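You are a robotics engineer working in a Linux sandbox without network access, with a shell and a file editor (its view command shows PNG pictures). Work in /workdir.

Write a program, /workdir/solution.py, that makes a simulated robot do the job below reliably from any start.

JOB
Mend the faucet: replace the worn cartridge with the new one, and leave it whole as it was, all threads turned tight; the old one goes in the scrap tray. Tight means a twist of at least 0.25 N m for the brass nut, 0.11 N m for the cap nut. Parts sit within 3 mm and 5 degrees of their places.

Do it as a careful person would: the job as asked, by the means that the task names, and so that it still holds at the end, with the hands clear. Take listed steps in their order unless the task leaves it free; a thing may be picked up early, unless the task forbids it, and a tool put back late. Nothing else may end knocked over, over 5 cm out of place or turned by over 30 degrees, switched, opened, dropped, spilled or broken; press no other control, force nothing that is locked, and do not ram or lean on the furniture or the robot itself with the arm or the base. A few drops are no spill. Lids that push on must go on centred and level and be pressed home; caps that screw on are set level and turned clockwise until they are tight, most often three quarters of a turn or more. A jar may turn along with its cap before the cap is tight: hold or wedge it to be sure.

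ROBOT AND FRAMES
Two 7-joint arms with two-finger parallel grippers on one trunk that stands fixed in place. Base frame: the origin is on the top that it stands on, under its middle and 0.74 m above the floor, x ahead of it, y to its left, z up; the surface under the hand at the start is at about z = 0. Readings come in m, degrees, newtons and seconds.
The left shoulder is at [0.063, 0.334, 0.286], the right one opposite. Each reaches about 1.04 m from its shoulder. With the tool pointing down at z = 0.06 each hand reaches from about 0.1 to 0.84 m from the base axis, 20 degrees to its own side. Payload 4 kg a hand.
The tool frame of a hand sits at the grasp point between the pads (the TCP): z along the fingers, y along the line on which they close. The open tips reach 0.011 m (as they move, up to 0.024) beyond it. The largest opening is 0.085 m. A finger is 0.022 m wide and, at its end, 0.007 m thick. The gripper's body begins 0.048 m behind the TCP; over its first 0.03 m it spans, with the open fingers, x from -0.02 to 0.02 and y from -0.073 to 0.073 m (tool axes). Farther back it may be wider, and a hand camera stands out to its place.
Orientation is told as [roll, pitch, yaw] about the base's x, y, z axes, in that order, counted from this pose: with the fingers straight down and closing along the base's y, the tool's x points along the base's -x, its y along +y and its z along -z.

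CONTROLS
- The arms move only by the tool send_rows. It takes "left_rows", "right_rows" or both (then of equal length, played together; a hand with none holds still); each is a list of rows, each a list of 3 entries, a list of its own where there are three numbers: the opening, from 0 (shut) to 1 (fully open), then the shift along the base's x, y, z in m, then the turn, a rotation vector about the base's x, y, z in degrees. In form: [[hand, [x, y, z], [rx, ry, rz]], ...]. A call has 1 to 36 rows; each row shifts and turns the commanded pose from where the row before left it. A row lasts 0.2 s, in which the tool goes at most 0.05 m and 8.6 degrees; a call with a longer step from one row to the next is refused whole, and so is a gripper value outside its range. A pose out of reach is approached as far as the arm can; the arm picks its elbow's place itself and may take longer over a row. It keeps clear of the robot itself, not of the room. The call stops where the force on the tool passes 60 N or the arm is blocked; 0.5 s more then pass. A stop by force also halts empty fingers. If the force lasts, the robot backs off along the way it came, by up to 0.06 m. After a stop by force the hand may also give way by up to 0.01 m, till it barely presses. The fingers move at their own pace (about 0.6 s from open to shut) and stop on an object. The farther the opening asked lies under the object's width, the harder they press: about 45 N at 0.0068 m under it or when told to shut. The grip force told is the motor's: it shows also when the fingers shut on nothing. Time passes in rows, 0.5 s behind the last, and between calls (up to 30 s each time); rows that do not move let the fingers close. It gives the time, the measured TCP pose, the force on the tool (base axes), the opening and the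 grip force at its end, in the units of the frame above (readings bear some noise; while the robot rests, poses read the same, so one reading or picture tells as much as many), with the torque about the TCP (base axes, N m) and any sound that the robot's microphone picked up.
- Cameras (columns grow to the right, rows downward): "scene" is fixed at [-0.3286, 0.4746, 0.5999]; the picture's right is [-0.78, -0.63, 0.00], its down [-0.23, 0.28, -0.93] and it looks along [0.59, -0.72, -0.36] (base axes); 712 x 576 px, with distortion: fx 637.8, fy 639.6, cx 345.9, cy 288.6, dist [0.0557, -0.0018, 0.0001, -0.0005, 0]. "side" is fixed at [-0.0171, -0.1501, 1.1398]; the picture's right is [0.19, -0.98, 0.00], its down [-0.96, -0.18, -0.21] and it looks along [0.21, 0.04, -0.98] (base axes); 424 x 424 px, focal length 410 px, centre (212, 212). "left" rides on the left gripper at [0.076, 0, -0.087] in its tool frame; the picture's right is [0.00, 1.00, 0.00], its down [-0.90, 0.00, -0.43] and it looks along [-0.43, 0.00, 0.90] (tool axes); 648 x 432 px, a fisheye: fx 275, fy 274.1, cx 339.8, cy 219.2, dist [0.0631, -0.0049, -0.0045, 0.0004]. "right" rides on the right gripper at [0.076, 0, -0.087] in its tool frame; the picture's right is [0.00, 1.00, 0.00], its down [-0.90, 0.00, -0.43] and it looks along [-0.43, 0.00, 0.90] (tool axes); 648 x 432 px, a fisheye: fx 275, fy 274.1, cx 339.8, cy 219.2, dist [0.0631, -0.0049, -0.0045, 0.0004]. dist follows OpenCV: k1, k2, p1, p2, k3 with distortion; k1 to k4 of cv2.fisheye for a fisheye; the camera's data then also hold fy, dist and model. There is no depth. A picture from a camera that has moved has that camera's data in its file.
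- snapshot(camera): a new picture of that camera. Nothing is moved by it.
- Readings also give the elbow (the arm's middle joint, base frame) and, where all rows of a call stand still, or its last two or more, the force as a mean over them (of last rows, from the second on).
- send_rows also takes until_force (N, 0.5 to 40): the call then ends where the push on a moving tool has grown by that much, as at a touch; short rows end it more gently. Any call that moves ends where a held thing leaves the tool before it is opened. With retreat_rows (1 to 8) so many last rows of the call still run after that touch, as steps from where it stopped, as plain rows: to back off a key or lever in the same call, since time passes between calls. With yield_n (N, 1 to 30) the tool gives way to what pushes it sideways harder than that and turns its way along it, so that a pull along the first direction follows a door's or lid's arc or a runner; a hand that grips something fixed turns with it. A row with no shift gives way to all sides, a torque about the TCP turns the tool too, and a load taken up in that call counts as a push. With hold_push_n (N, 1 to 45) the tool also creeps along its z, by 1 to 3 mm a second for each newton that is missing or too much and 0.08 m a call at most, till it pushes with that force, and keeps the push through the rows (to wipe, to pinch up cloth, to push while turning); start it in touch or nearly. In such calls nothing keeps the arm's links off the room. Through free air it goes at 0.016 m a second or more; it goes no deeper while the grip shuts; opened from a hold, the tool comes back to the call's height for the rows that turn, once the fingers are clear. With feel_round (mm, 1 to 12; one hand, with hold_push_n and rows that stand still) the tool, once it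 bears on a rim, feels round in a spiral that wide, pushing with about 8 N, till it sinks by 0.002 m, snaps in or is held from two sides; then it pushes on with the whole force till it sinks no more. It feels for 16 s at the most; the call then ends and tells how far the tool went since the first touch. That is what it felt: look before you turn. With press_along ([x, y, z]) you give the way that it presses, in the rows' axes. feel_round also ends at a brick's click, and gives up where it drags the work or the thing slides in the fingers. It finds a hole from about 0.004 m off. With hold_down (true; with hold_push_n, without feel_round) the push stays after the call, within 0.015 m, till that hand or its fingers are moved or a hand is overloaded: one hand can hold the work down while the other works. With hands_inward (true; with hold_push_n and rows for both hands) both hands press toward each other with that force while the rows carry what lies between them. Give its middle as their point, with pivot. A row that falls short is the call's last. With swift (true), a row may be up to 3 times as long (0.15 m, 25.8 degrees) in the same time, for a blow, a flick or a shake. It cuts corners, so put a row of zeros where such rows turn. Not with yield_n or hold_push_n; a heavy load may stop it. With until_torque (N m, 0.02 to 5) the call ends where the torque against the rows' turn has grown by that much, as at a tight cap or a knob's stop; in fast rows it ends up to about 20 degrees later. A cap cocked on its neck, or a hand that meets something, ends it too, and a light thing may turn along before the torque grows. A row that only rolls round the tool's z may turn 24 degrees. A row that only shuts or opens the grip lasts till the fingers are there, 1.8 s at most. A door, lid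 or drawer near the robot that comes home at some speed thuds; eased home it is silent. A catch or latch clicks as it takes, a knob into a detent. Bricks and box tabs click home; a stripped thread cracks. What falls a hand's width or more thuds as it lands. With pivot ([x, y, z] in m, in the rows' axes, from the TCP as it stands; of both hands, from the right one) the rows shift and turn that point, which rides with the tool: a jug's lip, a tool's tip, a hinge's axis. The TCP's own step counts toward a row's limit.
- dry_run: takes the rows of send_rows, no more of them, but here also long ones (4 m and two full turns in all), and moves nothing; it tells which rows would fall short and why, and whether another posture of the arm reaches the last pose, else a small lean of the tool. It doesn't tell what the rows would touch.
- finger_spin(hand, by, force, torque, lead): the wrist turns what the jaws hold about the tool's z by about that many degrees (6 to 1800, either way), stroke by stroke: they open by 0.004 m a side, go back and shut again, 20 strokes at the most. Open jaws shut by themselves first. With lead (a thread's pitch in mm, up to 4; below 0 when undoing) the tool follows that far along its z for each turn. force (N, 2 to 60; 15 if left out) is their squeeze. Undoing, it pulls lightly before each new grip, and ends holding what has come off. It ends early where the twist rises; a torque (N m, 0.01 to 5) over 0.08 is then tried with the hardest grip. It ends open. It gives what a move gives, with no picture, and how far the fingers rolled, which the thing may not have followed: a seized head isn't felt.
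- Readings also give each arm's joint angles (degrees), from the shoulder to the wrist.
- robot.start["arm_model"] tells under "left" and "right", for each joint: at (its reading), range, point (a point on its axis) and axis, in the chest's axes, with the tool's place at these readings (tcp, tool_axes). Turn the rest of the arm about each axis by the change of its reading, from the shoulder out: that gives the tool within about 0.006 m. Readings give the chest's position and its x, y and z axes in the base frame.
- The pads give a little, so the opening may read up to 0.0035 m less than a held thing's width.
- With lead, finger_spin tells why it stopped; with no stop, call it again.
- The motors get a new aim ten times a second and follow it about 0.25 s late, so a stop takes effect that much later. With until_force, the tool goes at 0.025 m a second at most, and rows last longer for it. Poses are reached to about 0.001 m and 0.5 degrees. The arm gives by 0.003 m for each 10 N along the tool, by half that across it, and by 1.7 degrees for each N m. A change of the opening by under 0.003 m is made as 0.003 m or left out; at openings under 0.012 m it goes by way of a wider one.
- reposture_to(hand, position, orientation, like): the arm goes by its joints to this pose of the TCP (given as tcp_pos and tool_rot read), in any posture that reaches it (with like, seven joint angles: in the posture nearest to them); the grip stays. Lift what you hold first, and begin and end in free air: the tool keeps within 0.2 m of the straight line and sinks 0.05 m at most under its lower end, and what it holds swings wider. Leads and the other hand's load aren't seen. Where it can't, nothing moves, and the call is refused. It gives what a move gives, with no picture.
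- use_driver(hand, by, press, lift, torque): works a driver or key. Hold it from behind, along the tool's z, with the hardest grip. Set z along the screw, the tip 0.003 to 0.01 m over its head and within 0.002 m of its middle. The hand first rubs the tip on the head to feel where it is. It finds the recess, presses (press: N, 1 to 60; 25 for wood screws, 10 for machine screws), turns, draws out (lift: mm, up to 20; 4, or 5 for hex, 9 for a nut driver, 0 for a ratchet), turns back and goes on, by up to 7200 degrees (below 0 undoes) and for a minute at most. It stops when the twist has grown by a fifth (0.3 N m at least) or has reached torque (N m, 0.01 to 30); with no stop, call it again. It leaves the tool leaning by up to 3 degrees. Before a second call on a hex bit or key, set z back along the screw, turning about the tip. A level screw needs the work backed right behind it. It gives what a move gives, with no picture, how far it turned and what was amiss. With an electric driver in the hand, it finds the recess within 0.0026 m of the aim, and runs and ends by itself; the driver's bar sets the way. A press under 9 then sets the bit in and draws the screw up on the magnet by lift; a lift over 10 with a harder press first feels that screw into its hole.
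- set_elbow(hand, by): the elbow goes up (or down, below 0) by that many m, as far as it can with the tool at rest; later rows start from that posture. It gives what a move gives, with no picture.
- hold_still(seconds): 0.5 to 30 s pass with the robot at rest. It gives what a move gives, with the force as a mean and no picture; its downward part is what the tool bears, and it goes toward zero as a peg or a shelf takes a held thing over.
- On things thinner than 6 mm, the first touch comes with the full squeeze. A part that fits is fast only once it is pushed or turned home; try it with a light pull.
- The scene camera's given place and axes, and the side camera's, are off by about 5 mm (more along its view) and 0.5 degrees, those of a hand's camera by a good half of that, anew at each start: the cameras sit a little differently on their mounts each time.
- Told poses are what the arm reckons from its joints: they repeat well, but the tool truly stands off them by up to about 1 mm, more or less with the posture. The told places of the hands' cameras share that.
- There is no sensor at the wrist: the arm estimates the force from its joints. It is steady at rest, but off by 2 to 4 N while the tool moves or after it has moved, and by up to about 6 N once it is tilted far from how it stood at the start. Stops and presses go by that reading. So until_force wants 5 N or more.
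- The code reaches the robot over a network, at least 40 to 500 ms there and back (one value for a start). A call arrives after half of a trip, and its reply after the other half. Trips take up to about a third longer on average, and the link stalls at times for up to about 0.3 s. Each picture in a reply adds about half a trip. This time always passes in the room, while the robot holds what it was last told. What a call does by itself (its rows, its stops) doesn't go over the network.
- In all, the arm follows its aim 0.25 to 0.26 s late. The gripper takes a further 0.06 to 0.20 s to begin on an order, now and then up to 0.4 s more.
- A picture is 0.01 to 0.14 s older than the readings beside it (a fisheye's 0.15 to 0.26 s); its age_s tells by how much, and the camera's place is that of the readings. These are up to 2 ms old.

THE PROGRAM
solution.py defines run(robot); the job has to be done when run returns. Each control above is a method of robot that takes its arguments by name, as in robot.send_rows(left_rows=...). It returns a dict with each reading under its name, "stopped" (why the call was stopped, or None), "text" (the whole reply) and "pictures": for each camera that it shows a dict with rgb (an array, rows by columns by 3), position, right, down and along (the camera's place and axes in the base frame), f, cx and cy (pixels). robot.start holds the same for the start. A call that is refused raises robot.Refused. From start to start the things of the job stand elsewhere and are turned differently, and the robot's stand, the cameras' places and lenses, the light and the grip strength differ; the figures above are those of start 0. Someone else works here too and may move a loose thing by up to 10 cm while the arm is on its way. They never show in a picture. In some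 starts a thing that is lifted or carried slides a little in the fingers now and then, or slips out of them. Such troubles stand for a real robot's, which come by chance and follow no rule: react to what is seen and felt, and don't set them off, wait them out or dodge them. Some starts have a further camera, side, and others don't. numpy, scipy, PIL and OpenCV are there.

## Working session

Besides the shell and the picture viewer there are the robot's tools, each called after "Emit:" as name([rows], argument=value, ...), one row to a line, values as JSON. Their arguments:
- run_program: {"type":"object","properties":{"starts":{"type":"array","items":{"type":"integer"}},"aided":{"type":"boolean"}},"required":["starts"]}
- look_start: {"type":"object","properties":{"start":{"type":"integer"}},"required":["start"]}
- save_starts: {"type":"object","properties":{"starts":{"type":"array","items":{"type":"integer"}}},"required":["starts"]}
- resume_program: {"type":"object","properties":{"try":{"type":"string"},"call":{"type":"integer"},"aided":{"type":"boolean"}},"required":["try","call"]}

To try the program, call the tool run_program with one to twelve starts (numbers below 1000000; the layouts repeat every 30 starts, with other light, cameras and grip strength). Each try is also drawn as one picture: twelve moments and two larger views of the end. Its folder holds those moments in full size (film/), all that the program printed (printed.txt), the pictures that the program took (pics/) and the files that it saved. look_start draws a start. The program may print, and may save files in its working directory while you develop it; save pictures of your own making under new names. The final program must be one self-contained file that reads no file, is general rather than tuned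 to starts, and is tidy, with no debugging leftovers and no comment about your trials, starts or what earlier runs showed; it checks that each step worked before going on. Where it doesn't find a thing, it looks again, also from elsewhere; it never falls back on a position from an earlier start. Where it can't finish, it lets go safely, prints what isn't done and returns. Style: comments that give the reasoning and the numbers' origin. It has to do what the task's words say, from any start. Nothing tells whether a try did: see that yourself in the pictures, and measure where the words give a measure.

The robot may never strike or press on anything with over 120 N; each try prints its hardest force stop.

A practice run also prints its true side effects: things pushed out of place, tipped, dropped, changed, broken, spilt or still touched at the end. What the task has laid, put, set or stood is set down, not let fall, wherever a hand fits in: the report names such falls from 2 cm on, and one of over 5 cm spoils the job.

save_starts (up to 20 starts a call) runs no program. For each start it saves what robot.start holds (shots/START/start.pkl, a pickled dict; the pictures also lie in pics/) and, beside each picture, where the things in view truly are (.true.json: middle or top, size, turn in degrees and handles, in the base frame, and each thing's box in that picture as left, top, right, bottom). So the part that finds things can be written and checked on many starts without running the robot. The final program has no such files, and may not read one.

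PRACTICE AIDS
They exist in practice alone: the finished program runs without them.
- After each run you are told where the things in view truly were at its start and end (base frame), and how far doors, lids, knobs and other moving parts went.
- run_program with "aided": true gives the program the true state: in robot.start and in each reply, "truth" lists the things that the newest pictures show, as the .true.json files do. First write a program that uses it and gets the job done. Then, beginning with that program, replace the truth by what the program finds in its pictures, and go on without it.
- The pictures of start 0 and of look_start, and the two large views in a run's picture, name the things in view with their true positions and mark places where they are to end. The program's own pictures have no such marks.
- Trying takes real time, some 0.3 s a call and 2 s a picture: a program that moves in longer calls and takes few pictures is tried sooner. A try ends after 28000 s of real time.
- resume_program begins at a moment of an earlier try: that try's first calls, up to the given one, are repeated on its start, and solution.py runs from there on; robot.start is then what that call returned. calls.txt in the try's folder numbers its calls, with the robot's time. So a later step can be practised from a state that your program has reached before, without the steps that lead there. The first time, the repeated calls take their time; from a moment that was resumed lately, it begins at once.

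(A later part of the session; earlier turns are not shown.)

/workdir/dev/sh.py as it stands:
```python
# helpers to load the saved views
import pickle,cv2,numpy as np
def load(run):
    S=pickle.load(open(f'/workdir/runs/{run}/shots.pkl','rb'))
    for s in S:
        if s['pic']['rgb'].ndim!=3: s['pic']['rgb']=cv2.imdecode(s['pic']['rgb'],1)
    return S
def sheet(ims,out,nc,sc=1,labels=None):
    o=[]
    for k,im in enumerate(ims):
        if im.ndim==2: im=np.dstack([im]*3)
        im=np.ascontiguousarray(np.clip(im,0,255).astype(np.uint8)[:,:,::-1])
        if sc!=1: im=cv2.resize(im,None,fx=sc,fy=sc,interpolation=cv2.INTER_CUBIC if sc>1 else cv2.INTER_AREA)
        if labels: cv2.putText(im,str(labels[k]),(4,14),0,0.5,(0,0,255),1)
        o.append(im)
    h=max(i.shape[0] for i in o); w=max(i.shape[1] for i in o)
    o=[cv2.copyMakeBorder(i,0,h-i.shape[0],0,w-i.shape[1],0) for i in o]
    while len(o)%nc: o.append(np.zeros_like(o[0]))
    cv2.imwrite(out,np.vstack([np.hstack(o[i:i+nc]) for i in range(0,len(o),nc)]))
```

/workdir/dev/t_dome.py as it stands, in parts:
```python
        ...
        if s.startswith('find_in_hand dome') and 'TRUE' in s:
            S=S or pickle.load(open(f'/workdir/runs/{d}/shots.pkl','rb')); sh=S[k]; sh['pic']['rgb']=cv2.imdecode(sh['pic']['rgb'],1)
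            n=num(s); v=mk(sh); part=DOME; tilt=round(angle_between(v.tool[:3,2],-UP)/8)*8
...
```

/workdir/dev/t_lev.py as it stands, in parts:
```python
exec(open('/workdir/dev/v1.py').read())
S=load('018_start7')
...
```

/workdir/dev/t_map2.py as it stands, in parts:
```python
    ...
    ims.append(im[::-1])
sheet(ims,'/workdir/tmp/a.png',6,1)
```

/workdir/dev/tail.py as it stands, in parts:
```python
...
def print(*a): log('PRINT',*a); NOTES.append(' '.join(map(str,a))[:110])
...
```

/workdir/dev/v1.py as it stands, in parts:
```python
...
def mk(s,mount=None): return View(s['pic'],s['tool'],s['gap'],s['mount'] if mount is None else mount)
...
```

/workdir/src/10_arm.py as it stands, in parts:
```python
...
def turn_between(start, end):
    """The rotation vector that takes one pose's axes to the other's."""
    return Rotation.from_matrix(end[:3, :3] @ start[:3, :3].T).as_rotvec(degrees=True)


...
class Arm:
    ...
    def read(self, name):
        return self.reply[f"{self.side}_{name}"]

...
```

Emit:
run_program(starts=[7,3], aided=true)

```text
start 7: the program ran to its end; ended at 8492 s after 3209 calls; force stops 0; side effects: none; picture: runs/020_start7/film.png
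truly, at the start (base frame, m): new cartridge middle [0.217, -0.103, 0.05], turned 168.0 degrees; trim dome middle [0.325, -0.1, 0.145], turned -90.0 degrees; faucet lever middle [0.325, -0.062, 0.176], turned -90.0 degrees; cap nut middle [0.325, -0.1, 0.197], turned -90.0 degrees; scrap top [0.319, -0.324, 0.004], turned -156.0 degrees; leaflet middle [0.62, 0.212, 0.133], turned -90.0 degrees; scrap tray middle [0.319, -0.324, 0.016], turned -156.0 degrees
truly, at the end (base frame, m): new cartridge middle [0.217, -0.103, 0.05], turned 168.0 degrees; brass nut middle [0.48, -0.102, 0.025], turned -139.0 degrees; trim dome middle [0.601, -0.106, 0.027], turned -101.0 degrees; faucet lever middle [0.545, -0.102, 0.016], turned -156.0 degrees; cap nut middle [0.26, -0.277, 0.014], turned -134.0 degrees; worn cartridge middle [0.325, -0.1, 0.148], turned -90.0 degrees; scrap top [0.319, -0.324, 0.004], turned -156.0 degrees; scrap tray middle [0.319, -0.324, 0.016], turned -156.0 degrees; supply hose carton middle [0.7, -0.37, 0.038], turned -85.0 degrees
t=8492 wall=25924 cap 90 seen 90 | cap nut: the fingers shut to 11 mm, not on it | cap nut: it is nowhere to be seen | cap nut: it is nowhere to be seen | cap nut: it is nowhere to be seen | cap nut: it is nowhere to be seen | cap nut: it is nowhere to be seen | FAILED cap nut: it is nowhere to be seen | lev 90 seen 90 | lever: the fingers came down on something | lever: it is nowhere to be seen | lever: it is nowhere to be seen | lever: it is nowhere to be seen | T90 | lever: the hand can't stand it up as it lies | lever: the hand can't stand it up as it lies | FAILED lever: the hand can't stand it up as it lies | dome: something is in its way | FAILED dome: it is nowhere to be seen | FAILED brass nut: it is nowhere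 to be seen

start 3: the program ran to its end; ended at 3622 s after 1045 calls; force stops 0; side effects: mf dome is still touched; picture: runs/020_start3/film.png
truly, at the start (base frame, m): new cartridge middle [0.166, -0.375, 0.05], turned 156.0 degrees; trim dome middle [0.225, -0.15, 0.145], turned -90.0 degrees; faucet lever middle [0.225, -0.112, 0.176], turned -90.0 degrees; cap nut middle [0.225, -0.15, 0.197], turned -90.0 degrees; scrap top [0.402, -0.3, 0.004], turned -86.0 degrees; leaflet middle [0.533, 0.112, 0.133], turned -101.0 degrees; supply hose carton middle [0.6, -0.42, 0.038], turned -85.0 degrees; scrap tray middle [0.402, -0.3, 0.016], turned -86.0 degrees
truly, at the end (base frame, m): new cartridge middle [0.166, -0.375, 0.05], turned 156.0 degrees; brass nut middle [0.225, -0.15, 0.139], turned -90.0 degrees; trim dome middle [0.291, 0.14, 0.236], turned -75.0 degrees; faucet lever middle [0.226, 0.198, 0.016], turned 22.0 degrees; cap nut middle [0.446, 0.272, 0.014], turned -171.0 degrees; scrap top [0.394, -0.298, 0.004], turned -89.0 degrees; leaflet middle [0.555, 0.114, 0.133], turned -98.0 degrees
t=3622 wall=12049 cap 90 seen 90 | cap nut: the hand can't stand it up as it lies | cap nut: the hand can't stand it up as it lies | cap nut: the hand can't stand it up as it lies | cap nut: the hand can't stand it up as it lies | cap nut: the hand can't stand it up as it lies | cap nut: the hand can't stand it up as it lies | FAILED cap nut: the hand can't stand it up as it lies | lev 90 seen 90 | lever: the fingers shut to 12 mm, not on it | lever: the fingers shut to 12 mm, not on it | T90 | lever: the fingers shut to 12 mm, not on it | lever: it is nowhere to be seen | lever: the fingers shut to 12 mm, not on it | lever: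 the fingers shut to 12 mm, not on it | FAILED lever: the fingers shut to 12 mm, not on it | CRASH TypeError("'NoneType' object is not subscriptable")
```

```bash
cd /workdir; cp bak/solution_016.py solution.py; grep -v "^ *t [0-9]" runs/020_start7/log.txt | grep -v SHOT | cut -c1-200 | sed -n 8,60p
```

```text
 TAKE cap nut
  TAKE_OFF cap nut
   CLOSE_ON cap nut
   UNSCREW cap nut
 CARRY
  find_in_hand cap nut d [-0.2, 0.0, -2.4] [0.0, -0.2, -0.0] share 0.76 [480.7, -170.5, 221.1] yaw -0.2 tilt 0.2 TRUE [0.48, -0.171] yaw -41.0 tilt 0 z [0.222, 0.237] (0.2s)
 PUT_DOWN
  find_loose cap nut [480.6, -170.0, 0.0] yaw 0.0 tilt 0.0 share 0.74 TRUE [0.481, -0.17] yaw -40.0 tilt 0 z [0.0, 0.015] views 1 lies 1 pts 625 (0.1s)
TAKE cap nut
 plan cap nut tilt 0 roll 144 (0.2s)
 find_loose cap nut [481.0, -169.9, 0.0] yaw 0.0 tilt 0.0 share 0.75 TRUE [0.481, -0.17] yaw -40.0 tilt 0 z [0.0, 0.015] views 1 lies 1 pts 4225 (0.2s)
 plan cap nut tilt 0 roll 144 (0.2s)
 find_loose cap nut [480.8, -170.0, 0.0] yaw -0.0 tilt 0.0 share 0.73 TRUE [0.481, -0.17] yaw -40.0 tilt 0 z [0.0, 0.015] views 1 lies 1 pts 625 (0.1s)
 CLOSE_ON cap nut
DROP cap nut
SEARCH cap nut
 find_loose cap nut [540.4, 102.2, 13.2] yaw -0.3 tilt 90.0 share 0.75 TRUE [0.26, -0.277] yaw -134.0 tilt 90 z [-0.004, 0.031] views 1 lies 3 pts 12477 (0.8s)
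 EXAMINE cap nut
  find_loose cap nut [539.7, 94.1, 13.2] yaw -0.6 tilt 90.0 share 0.45 TRUE [0.26, -0.277] yaw -134.0 tilt 90 z [-0.004, 0.031] views 2 lies 3 pts 170 (0.5s)
 find_loose cap nut [311.1, -256.1, 17.2] yaw 110.3 tilt 90.0 share 0.59 TRUE [0.26, -0.277] yaw -134.0 tilt 90 z [-0.004, 0.031] views 1 lies 3 pts 676 (0.3s)
 EXAMINE cap nut
  find_loose cap nut [284.9, -267.7, 17.2] yaw 81.2 tilt 90.0 share 0.24 TRUE [0.26, -0.277] yaw -134.0 tilt 90 z [-0.004, 0.031] views 2 lies 3 pts 1089 (0.7s)
 find_loose cap nut [327.4, -114.1, 43.2] yaw 76.2 tilt 90.0 share 0.53 TRUE [0.26, -0.277] yaw -134.0 tilt 90 z [-0.004, 0.031] views 1 lies 3 pts 1363 (0.2s)
 EXAMINE cap nut
  find_loose cap nut [353.4, -109.9, 43.2] yaw -13.3 tilt 90.0 share 0.31 TRUE [0.26, -0.277] yaw -134.0 tilt 90 z [-0.004, 0.031] views 2 lies 3 pts 331 (0.5s)
 find_loose cap nut [628.8, -245.7, 13.2] yaw -120.8 tilt 90.0 share 0.57 TRUE [0.26, -0.277] yaw -134.0 tilt 90 z [-0.004, 0.031] views 1 lies 3 pts 12416 (0.6s)
 EXAMINE cap nut
  find_loose cap nut [623.0, -249.1, 13.2] yaw -173.3 tilt 90.0 share 0.30 TRUE [0.26, -0.277] yaw -134.0 tilt 90 z [-0.004, 0.031] views 2 lies 3 pts 208 (0.5s)
 find_loose cap nut [407.6, -347.8, 17.2] yaw -13.1 tilt 90.0 share 0.41 TRUE [0.26, -0.277] yaw -134.0 tilt 90 z [-0.004, 0.031] views 1 lies 3 pts 648 (0.3s)
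 EXAMINE cap nut
  find_loose cap nut [394.6, -348.2, 17.2] yaw -28.1 tilt 90.0 share 0.44 TRUE [0.26, -0.277] yaw -134.0 tilt 90 z [-0.004, 0.031] views 2 lies 3 pts 1089 (0.6s)
 find_loose cap nut [336.2, -81.9, 43.2] yaw 69.3 tilt 90.0 share 0.63 TRUE [0.26, -0.277] yaw -134.0 tilt 90 z [-0.004, 0.031] views 1 lies 3 pts 1327 (0.3s)
 EXAMINE cap nut
  find_loose cap nut [358.5, -110.3, 43.2] yaw -11.4 tilt 90.0 share 0.42 TRUE [0.26, -0.277] yaw -134.0 tilt 90 z [-0.004, 0.031] views 2 lies 3 pts 199 (0.5s)
 find_loose cap nut [29.6, -270.0, 13.2] yaw -112.9 tilt 90.0 share 0.66 TRUE [0.26, -0.277] yaw -134.0 tilt 90 z [-0.004, 0.031] views 1 lies 3 pts 14963 (0.9s)
 EXAMINE cap nut
  find_loose cap nut [57.1, -234.2, 0.0] yaw 0.0 tilt 0.0 share 0.09 TRUE [0.26, -0.277] yaw -134.0 tilt 90 z [-0.004, 0.031] views 2 lies 3 pts 289 (0.4s)
 find_loose cap nut [384.8, -314.1, 17.2] yaw -166.1 tilt 90.0 share 0.51 TRUE [0.26, -0.277] yaw -134.0 tilt 90 z [-0.004, 0.031] views 1 lies 3 pts 635 (0.2s)
 EXAMINE cap nut
  find_loose cap nut [395.9, -348.4, 17.2] yaw -51.0 tilt 90.0 share 0.24 TRUE [0.26, -0.277] yaw -134.0 tilt 90 z [-0.004, 0.031] views 2 lies 3 pts 1089 (0.8s)
 find_loose cap nut [396.3, -162.7, 43.2] yaw -0.3 tilt 90.0 share 0.51 TRUE [0.26, -0.277] yaw -134.0 tilt 90 z [-0.004, 0.031] views 1 lies 3 pts 155 (0.2s)
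 EXAMINE cap nut
  find_loose cap nut [382.7, -158.3, 30.0] yaw 0.0 tilt 0.0 share 0.25 TRUE [0.26, -0.277] yaw -134.0 tilt 90 z [-0.004, 0.031] views 2 lies 3 pts 841 (0.7s)
 find_loose cap nut [282.4, -185.0, 13.2] yaw -90.5 tilt 90.0 share 0.54 TRUE [0.26, -0.277] yaw -134.0 tilt 90 z [-0.004, 0.031] views 1 lies 3 pts 14043 (0.8s)
 EXAMINE cap nut
  find_loose cap nut [258.3, -149.9, 43.2] yaw -1.2 tilt 90.0 share 0.31 TRUE [0.26, -0.277] yaw -134.0 tilt 90 z [-0.004, 0.031] views 2 lies 3 pts 625 (0.6s)
 find_loose cap nut [377.3, -270.2, 17.2] yaw 24.5 tilt 90.0 share 0.46 TRUE [0.26, -0.277] yaw -134.0 tilt 90 z [-0.004, 0.031] views 1 lies 3 pts 610 (0.3s)
 EXAMINE cap nut
  find_loose cap nut [369.4, -286.0, 17.2] yaw 19.7 tilt 90.0 share 0.25 TRUE [0.26, -0.277] yaw -134.0 tilt 90 z [-0.004, 0.031] views 2 lies 3 pts 1089 (0.8s)
 find_loose cap nut [388.1, -21.9, 43.2] yaw -177.4 tilt 90.0 share 0.53 TRUE [0.26, -0.277] yaw -134.0 tilt 90 z [-0.004, 0.031] views 1 lies 3 pts 1333 (0.3s)
 EXAMINE cap nut
  find_loose cap nut [361.6, -32.2, 44.8] yaw 180.0 tilt 180.0 share 0.28 TRUE [0.26, -0.277] yaw -134.0 tilt 90 z [-0.004, 0.031] views 2 lies 3 pts 625 (0.6s)
 find_loose cap nut [401.6, 23.3, 13.2] yaw -0.0 tilt 90.0 share 0.54 TRUE [0.26, -0.277] yaw -134.0 tilt 90 z [-0.004, 0.031] views 1 lies 3 pts 13813 (0.7s)
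```

```bash
cd /workdir; for d in 020_start7 020_start3; do echo == $d; awk '/SHOT/{k=$2} /^ *t [0-9]/{t=$2} /find_loose/ && /views 2/ {split($0,a,"share "); if (a[2]+0>0.47) print t,k,$0} /DROP|PRINT|plan_turn|TURN_OVER|Error|^END/{print t,k,$0}' runs/$d/log.txt | sed -e 's/find_loose//; s/views.*//; s/  */ /g' | cut -c1-175; done
```

```text
== 020_start7
155.7 12 DROP cap nut
589.9 65 cap nut [666.1, -706.0, 13.2] yaw -96.1 tilt 90.0 share 0.48 TRUE [0.26, -0.277] yaw -134.0 tilt 90 z [-0.004, 0.031] 
692.0 77 cap nut [539.7, 41.2, 13.2] yaw -0.2 tilt 90.0 share 0.59 TRUE [0.26, -0.277] yaw -134.0 tilt 90 z [-0.004, 0.031] 
692.0 77 TURN_OVER cap nut
692.0 77 plan_turn cap nut cost 0.116 tilts -30 60 end [280.0, 210.0, 8.1] yaw -45.0 tilt 0.0 (0.2s)
705.8 77 PRINT cap nut: the fingers shut to 11 mm, not on it
1216.4 142 PRINT cap nut: it is nowhere to be seen
1718.8 205 PRINT cap nut: it is nowhere to be seen
2211.5 268 PRINT cap nut: it is nowhere to be seen
2709.0 331 PRINT cap nut: it is nowhere to be seen
3221.2 394 PRINT cap nut: it is nowhere to be seen
3274.5 398 DROP lever
3321.7 401 lever [558.2, 90.5, 20.0] yaw 92.0 tilt 90.0 share 0.52 TRUE [0.557, -0.045] yaw -172.0 tilt 90 z [-0.011, 0.042] 
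3321.7 401 TURN_OVER lever
3321.7 401 plan_turn lever cost 0.203 tilts 42 62 end [519.1, -138.3, 20.9] yaw 28.5 tilt 40.0 (3.6s)
3337.7 401 PRINT lever: the fingers came down on something
4269.1 466 PRINT lever: it is nowhere to be seen
5227.2 531 PRINT lever: it is nowhere to be seen
5976.3 582 lever [589.1, 19.7, 20.0] yaw 92.0 tilt 90.0 share 0.48 TRUE [0.557, -0.045] yaw -172.0 tilt 90 z [-0.011, 0.042] 
6156.8 594 PRINT lever: it is nowhere to be seen
6676.1 628 lever [521.7, -62.3, 20.0] yaw 8.0 tilt 90.0 share 0.61 TRUE [0.557, -0.045] yaw -172.0 tilt 90 z [-0.011, 0.042] 
6676.1 628 TURN_OVER lever
6676.1 628 plan_turn lever cost 0.084 tilts 30 49 end [518.9, -139.9, 19.5] yaw 27.7 tilt 50.0 (0.2s)
6748.4 631 lever [582.9, 88.8, 20.0] yaw 96.6 tilt 90.0 share 0.49 TRUE [0.545, -0.102] yaw -158.0 tilt 90 z [-0.011, 0.042] 
7670.5 693 lever [586.6, 36.9, 20.0] yaw 95.9 tilt 90.0 share 0.51 TRUE [0.545, -0.102] yaw -158.0 tilt 90 z [-0.011, 0.042] 
7670.5 693 TURN_OVER lever
7670.5 693 plan_turn lever cost 1.000 (0.0s)
7670.5 693 PRINT lever: the hand can't stand it up as it lies
7673.4 693 TURN_OVER lever
7673.4 693 plan_turn lever cost 1.000 (0.0s)
7673.4 693 PRINT lever: the hand can't stand it up as it lies
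7691.3 694 PRINT dome: something is in its way
7723.6 698 DROP dome
8138.8 745 DROP brass nut
8164.2 748 brass nut [465.2, -18.0, 0.0] yaw -0.0 tilt 0.0 share 0.77 TRUE [0.465, -0.018] yaw 99.0 tilt 0 z [0.0, 0.018] 
8184.7 750 DROP brass nut
8209.5 753 brass nut [481.9, -55.8, 0.0] yaw -0.0 tilt 0.0 share 0.78 TRUE [0.482, -0.056] yaw 174.0 tilt 0 z [0.0, 0.018] 
8228.8 755 DROP brass nut
8491.5 792 END cap nut TRUE [0.26, -0.277] yaw -134.0 tilt 90 z [-0.004, 0.031]
8491.5 792 END lever TRUE [0.545, -0.102] yaw -156.0 tilt 90 z [-0.011, 0.042]
8491.5 792 END dome TRUE [0.601, -0.106] yaw -101.0 tilt 90 z [-0.002, 0.057]
8491.5 792 END brass nut TRUE [0.48, -0.102] yaw -139.0 tilt 117 z [-0.008, 0.058]
8491.5 792 END worn cartridge TRUE [0.325, -0.1] yaw -90.0 tilt 0 z [0.098, 0.198]
8491.5 792 END new cartridge TRUE [0.217, -0.103] yaw 168.0 tilt 0 z [0.0, 0.1]
== 020_start3
194.2 12 DROP cap nut
307.8 22 cap nut [237.4, -123.3, 43.2] yaw 3.2 tilt 90.0 share 0.50 TRUE [0.446, 0.272] yaw -171.0 tilt 90 z [0.0, 0.027] 
307.8 22 TURN_OVER cap nut
307.8 22 plan_turn cap nut cost 1.000 (0.0s)
307.8 22 PRINT cap nut: the hand can't stand it up as it lies
312.4 22 TURN_OVER cap nut
312.4 22 plan_turn cap nut cost 1.000 (0.0s)
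312.4 22 PRINT cap nut: the hand can't stand it up as it lies
313.6 22 TURN_OVER cap nut
313.6 22 plan_turn cap nut cost 1.000 (0.0s)
313.6 22 PRINT cap nut: the hand can't stand it up as it lies
314.9 22 TURN_OVER cap nut
314.9 22 plan_turn cap nut cost 1.000 (0.0s)
314.9 22 PRINT cap nut: the hand can't stand it up as it lies
316.2 22 TURN_OVER cap nut
316.2 22 plan_turn cap nut cost 1.000 (0.0s)
316.2 22 PRINT cap nut: the hand can't stand it up as it lies
317.5 22 TURN_OVER cap nut
317.5 22 plan_turn cap nut cost 1.000 (0.0s)
317.5 22 PRINT cap nut: the hand can't stand it up as it lies
378.8 26 DROP lever
434.1 29 lever [277.7, 144.2, 3.8] yaw -30.4 tilt 11.0 share 0.66 TRUE [0.311, 0.124] yaw 149.0 tilt 11 z [-0.014, 0.033] 
472.0 31 DROP lever
766.1 49 lever [426.8, -9.6, 20.0] yaw 78.7 tilt 90.0 share 0.53 TRUE [0.325, 0.107] yaw -154.0 tilt 90 z [-0.011, 0.042] 
766.1 49 TURN_OVER lever
766.1 49 plan_turn lever cost 0.287 tilts 30 56 end [269.1, 171.7, 20.8] yaw 58.5 tilt 40.0 (2.0s)
784.5 49 PRINT lever: the fingers shut to 12 mm, not on it
1158.2 71 lever [439.9, -336.3, 24.0] yaw 95.1 tilt 90.0 share 0.56 TRUE [0.325, 0.107] yaw -154.0 tilt 90 z [-0.011, 0.042] 
1158.2 71 TURN_OVER lever
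1158.2 71 plan_turn lever cost 0.207 tilts 6 40 end [268.9, 189.9, 20.3] yaw -162.7 tilt 50.0 (2.7s)
1179.1 71 PRINT lever: the fingers shut to 12 mm, not on it
1247.5 76 lever [438.1, -343.9, 24.0] yaw 94.6 tilt 90.0 share 0.49 TRUE [0.325, 0.107] yaw -154.0 tilt 90 z [-0.011, 0.042] 
1688.5 105 lever [286.1, 101.9, 20.0] yaw 25.9 tilt 90.0 share 0.59 TRUE [0.325, 0.107] yaw -154.0 tilt 90 z [-0.011, 0.042] 
1688.5 105 TURN_OVER lever
1688.5 105 plan_turn lever cost 0.077 tilts 6 40 end [268.9, 189.9, 20.3] yaw -162.7 tilt 50.0 (0.2s)
1994.8 123 lever [438.8, -343.8, 24.0] yaw 94.6 tilt 90.0 share 0.53 TRUE [0.226, 0.198] yaw 22.0 tilt 90 z [-0.011, 0.042] 
1994.8 123 TURN_OVER lever
1994.8 123 plan_turn lever cost 0.208 tilts 6 40 end [268.9, 189.9, 20.3] yaw -162.7 tilt 50.0 (2.8s)
2017.0 123 PRINT lever: the fingers shut to 12 mm, not on it
2083.8 128 lever [435.9, -332.8, 24.0] yaw 93.5 tilt 90.0 share 0.48 TRUE [0.226, 0.198] yaw 22.0 tilt 90 z [-0.011, 0.042] 
2334.2 143 lever [434.3, -340.8, 24.0] yaw 92.2 tilt 90.0 share 0.49 TRUE [0.226, 0.198] yaw 22.0 tilt 90 z [-0.011, 0.042] 
3052.0 186 PRINT lever: it is nowhere to be seen
3446.2 208 lever [437.8, -342.8, 24.0] yaw 94.5 tilt 90.0 share 0.53 TRUE [0.226, 0.198] yaw 22.0 tilt 90 z [-0.011, 0.042] 
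3446.2 208 TURN_OVER lever
3446.2 208 plan_turn lever cost 0.201 tilts 6 40 end [268.9, 189.9, 20.3] yaw -162.7 tilt 50.0 (2.0s)
3466.6 208 PRINT lever: the fingers shut to 12 mm, not on it
3540.9 213 lever [430.7, -336.9, 24.0] yaw 87.1 tilt 90.0 share 0.51 TRUE [0.226, 0.198] yaw 22.0 tilt 90 z [-0.011, 0.042] 
3540.9 213 TURN_OVER lever
3540.9 213 plan_turn lever cost 0.163 tilts -6 -40 end [268.9, 189.9, 20.3] yaw -177.7 tilt 50.0 (2.4s)
3562.7 213 PRINT lever: the fingers shut to 12 mm, not on it
3621.6 217 job.travel(goal); arm.move(goal); log('DROP',part.name); arm.set_gap(WIDEST); robot.hold_still(seconds=2); arm.rise(TRAVEL)
3621.6 217 TypeError: 'NoneType' object is not subscriptable
3621.6 217 END cap nut TRUE [0.446, 0.272] yaw -171.0 tilt 90 z [0.0, 0.027]
3621.6 217 END lever TRUE [0.226, 0.198] yaw 22.0 tilt 90 z [-0.011, 0.042]
3621.6 217 END dome TRUE [0.291, 0.14] yaw -74.0 tilt 0 z [0.22, 0.252]
3621.6 217 END brass nut TRUE [0.225, -0.15] yaw -90.0 tilt 0 z [0.13, 0.148]
3621.6 217 END worn cartridge TRUE [0.225, -0.15] yaw -90.0 tilt 0 z [0.098, 0.198]
3621.6 217 END new cartridge TRUE [0.166, -0.375] yaw 156.0 tilt 0 z [0.0, 0.1]
```

```bash
cd /workdir; for f in runs/00*/log.txt runs/01[0-4]*/log.txt; do grep -H -B3 "PRINT.*\(slipped\|shut to\)" $f | grep -v SHOT | sed -e 's/ F \[.*op / op /; s/ j \[[^]]*\]//; s/runs.//; s/.log.txt//; s/  */ /g' | cut -c1-190 | tail -3; done; cat runs/016_start9*/printed.txt | sort | uniq -c
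```

```text
014_start67- t 256.9 [325.5, -99.9, 160.2] e [0.7, 0.5, -1.3] [-0.1, -0.3, 3.8] op 0.0476 g 63.3 
014_start67- t 258.7 [325.4, -99.9, 180.0] e [0.6, 0.5, -1.5] [-0.1, -0.3, 3.7] op 0.0332 g 0.1 r7: the held thing left the tool
014_start67:PRINT brass nut: it slipped out of the fingers
014_start71- t 571.7 [369.3, -170.0, 25.5] e [-0.5, 0.6, -0.1] [-0.2, 0.0, -120.2] op 0.0474 g 0.0 
014_start71- t 572.9 [369.5, -169.9, 25.6] e [-0.3, 0.7, -0.0] [-0.1, 0.1, -120.2] op 0.0131 g 0.0 
014_start71:PRINT cap nut: the fingers shut to 13 mm, not on it
     10 The faucet is mended.
      1 lever: it slipped out of the fingers
      1 worn cartridge: it slipped out of the fingersgrep: runs/00*/log.txt: No such file or directory
```

```bash
cd /workdir; ls runs/010_start0 runs/012_start30 runs/016_start99; for f in runs/01[0-4]*/printed.txt; do l=$(grep -i "slipped\|lost\|shut to" $f | cut -c1-160); [ -n "$l" ] && echo $f $l; done; grep -n "left the tool" runs/01[0-4]*/log.txt | sed -e 's/ F \[.*op / op /; s/ j \[[^]]*\]//; s/runs.//; s/.log.txt//; s/  */ /g' | cut -c1-190; grep -c . runs/016_start99/calls.txt;  grep -n -i "left the tool\|thud" runs/016_start9*/calls.txt | cut -c1-200
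```

```text
runs/010_start0:
calls.txt
film.png
printed.txt
shots.pkl
solution.py

runs/012_start30:
calls.txt
film.png
log.txt
map.png
printed.txt
shots.pkl
solution.py

runs/016_start99:
calls.txt
film.png
printed.txt
solution.py
runs/010_start8/printed.txt END fail Slipped('the part slipped out of the fingers') raise Slipped("the part slipped out of the fingers") <run_path>.Slipped: the part slipped out of the fingers
runs/014_start67/printed.txt t=623 wall=1808 brass nut: it slipped out of the fingers | The faucet is mended.
runs/014_start71/printed.txt t=694 wall=2056 brass nut: it slipped out of the fingers | lever: it slipped out of the fingers | cap nut: the fingers shut to 13 mm, not on it | The faucet is
012_start31:302: t 455.1 [275.1, 150.5, 193.4] e [-0.0, 0.1, -0.5] [-0.1, 0.2, 165.2] op 0.0288 g 0.3 r4: the held thing left the tool
012_start34:313: t 561.8 [175.9, -199.3, 193.9] e [0.5, 0.6, 0.0] [-0.2, -0.1, 149.8] op 0.0288 g 0.1 r3: the held thing left the tool
012_start38:290: t 442.7 [275.0, -249.6, 193.5] e [0.1, 0.6, -0.4] [-0.1, 0.0, 134.5] op 0.0285 g 0.1 r4: the held thing left the tool
012_start39:288: t 474.8 [275.5, -250.3, 193.8] e [0.4, -0.1, -0.1] [0.0, 0.0, 135.2] op 0.0281 g 0.1 r3: the held thing left the tool
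012_start39:329: t 515.9 [274.7, -250.7, 220.3] e [-0.4, -0.5, -2.3] [-0.2, 0.0, -89.7] op 0.0184 g 0.0 r2: the held thing left the tool
012_start43:294: t 508.4 [275.9, 50.4, 193.9] e [0.5, 0.2, 0.0] [0.2, -0.1, -150.3] op 0.0292 g 0.0 r4: the held thing left the tool
012_start44:297: t 463.2 [225.4, -199.6, 193.5] e [0.4, 0.1, -0.4] [-0.1, -0.1, 120.4] op 0.0288 g 0.0 r3: the held thing left the tool
012_start48:294: t 456.7 [275.2, -50.2, 185.1] e [0.1, -0.1, -8.8] [0.2, -0.1, 179.3] op 0.0265 g 0.0 r1: the held thing left the tool
012_start50:297: t 508.5 [324.9, 100.5, 193.3] e [-0.1, 0.2, -0.6] [0.0, 0.1, 164.1] op 0.0281 g 0.0 r4: the held thing left the tool
012_start52:295: t 449.3 [274.6, 49.8, 185.5] e [-0.1, -0.1, -8.4] [0.1, 0.0, 165.4] op 0.0243 g 0.1 r2: the held thing left the tool
012_start53:317: t 476.8 [274.8, -49.9, 191.3] e [-0.0, 0.4, -2.6] [0.1, 0.1, 119.9] op 0.028 g 0.1 r2: the held thing left the tool
014_start62:309: t 478.9 [323.9, -100.6, 193.9] e [0.4, 0.2, 0.0] [-0.2, 0.0, 135.2] op 0.028 g 0.0 r3: the held thing left the tool
014_start65:303: t 461.8 [325.3, 100.3, 193.5] e [0.1, -0.2, -0.4] [-0.2, -0.2, 104.9] op 0.0288 g 0.0 r4: the held thing left the tool
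014_start67:135: t 258.7 [325.4, -99.9, 180.0] e [0.6, 0.5, -1.5] [-0.1, -0.3, 3.7] op 0.0332 g 0.1 r7: the held thing left the tool
014_start67:319: t 486.7 [325.0, -99.3, 192.1] e [0.3, 0.7, -1.8] [0.1, 0.0, 149.7] op 0.0292 g 0.6 r3: the held thing left the tool
014_start69:328: t 501.0 [274.1, -250.4, 213.0] e [-0.3, -0.8, 10.8] [-0.3, -0.2, -90.1] op 0.018 g 0.1 r1: the held thing left the tool heard: snap
014_start71:143: t 282.0 [450.6, -429.9, 166.3] e [0.6, 0.1, 104.2] [-0.2, 0.9, -45.9] op 0.0326 g 0.0 r4: the held thing left the tool heard: thud
014_start71:326: t 513.0 [441.0, -239.6, 135.1] e [-0.0, -0.1, -109.9] [-0.1, 0.2, -135.0] op 0.0259 g 0.1 r5: the held thing left the tool
014_start77:334: t 515.1 [325.1, -100.4, 221.3] e [-0.1, -0.4, -1.3] [0.1, 0.0, -89.8] op 0.0185 g 0.0 r3: the held thing left the tool
291
```

```bash
cd /workdir; cat > dev/t_diff.py <<'E'
exec(open('/workdir/dev/v1.py').read())
def changed(self,before):
    box=np.ones((5,5),np.uint8)
    def beyond(a,b): return np.maximum(a-cv2.dilate(b,box),cv2.erode(b,box)-a).max(-1)
    return np.maximum(beyond(self.tints,before.tints),beyond(before.tints,self.tints))
ims=[];lab=[]
for d,lo in (('020_start7',755),('020_start3',150),('018_start2',20)):
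    S=pickle.load(open(f'/workdir/runs/{d}/shots.pkl','rb'))
    def dec(k):
        s=dict(S[k]); s['pic']=dict(s['pic'],rgb=cv2.imdecode(s['pic']['rgb'],1)); return mk(s)
    for r in range(3):
        ks=[k for k in range(lo,len(S)) if np.abs(S[k]['tool']-S[r]['tool']).max()<0.02]
        if not ks: continue
        k=ks[0]; a,b=dec(k),dec(r); c=changed(a,b)
        print(d,r,k,np.round((a.tool-b.tool)[:3,3]*1e3,1),np.round(turn_between(a.tool,b.tool),2),np.percentile(c,[50,90,99]))
        im=a.rgb.copy(); m=(c>0.12)&(a.bare<0.5); im[m]=im[m]*0.4+[0,150,0]; ims.append(im); lab.append(f'{d} {r} {k}')
sheet(ims[:6],'/workdir/tmp/a.png',3,0.85,lab)
E
python dev/t_diff.py
```

```text
020_start7 0 774 [-0.3  0.3 -0.3] [-0.2  0.   0. ] [0.   0.03 0.35]
020_start7 1 771 [ 0.6 -0.5  0.1] [-0.3  0.1  0. ] [0.   0.05 0.54]
020_start7 2 766 [ 0.   0.2 -0. ] [0.1 0.4 0. ] [0.   0.06 0.45]
020_start3 1 206 [ 0.1  0.2 -0.4] [ 0.2 -0.1 -0.1] [0.01 0.06 0.52]
020_start3 2 201 [0.  0.3 0.5] [-0.1 -0.3 -0.4] [0.01 0.1  0.56]
```

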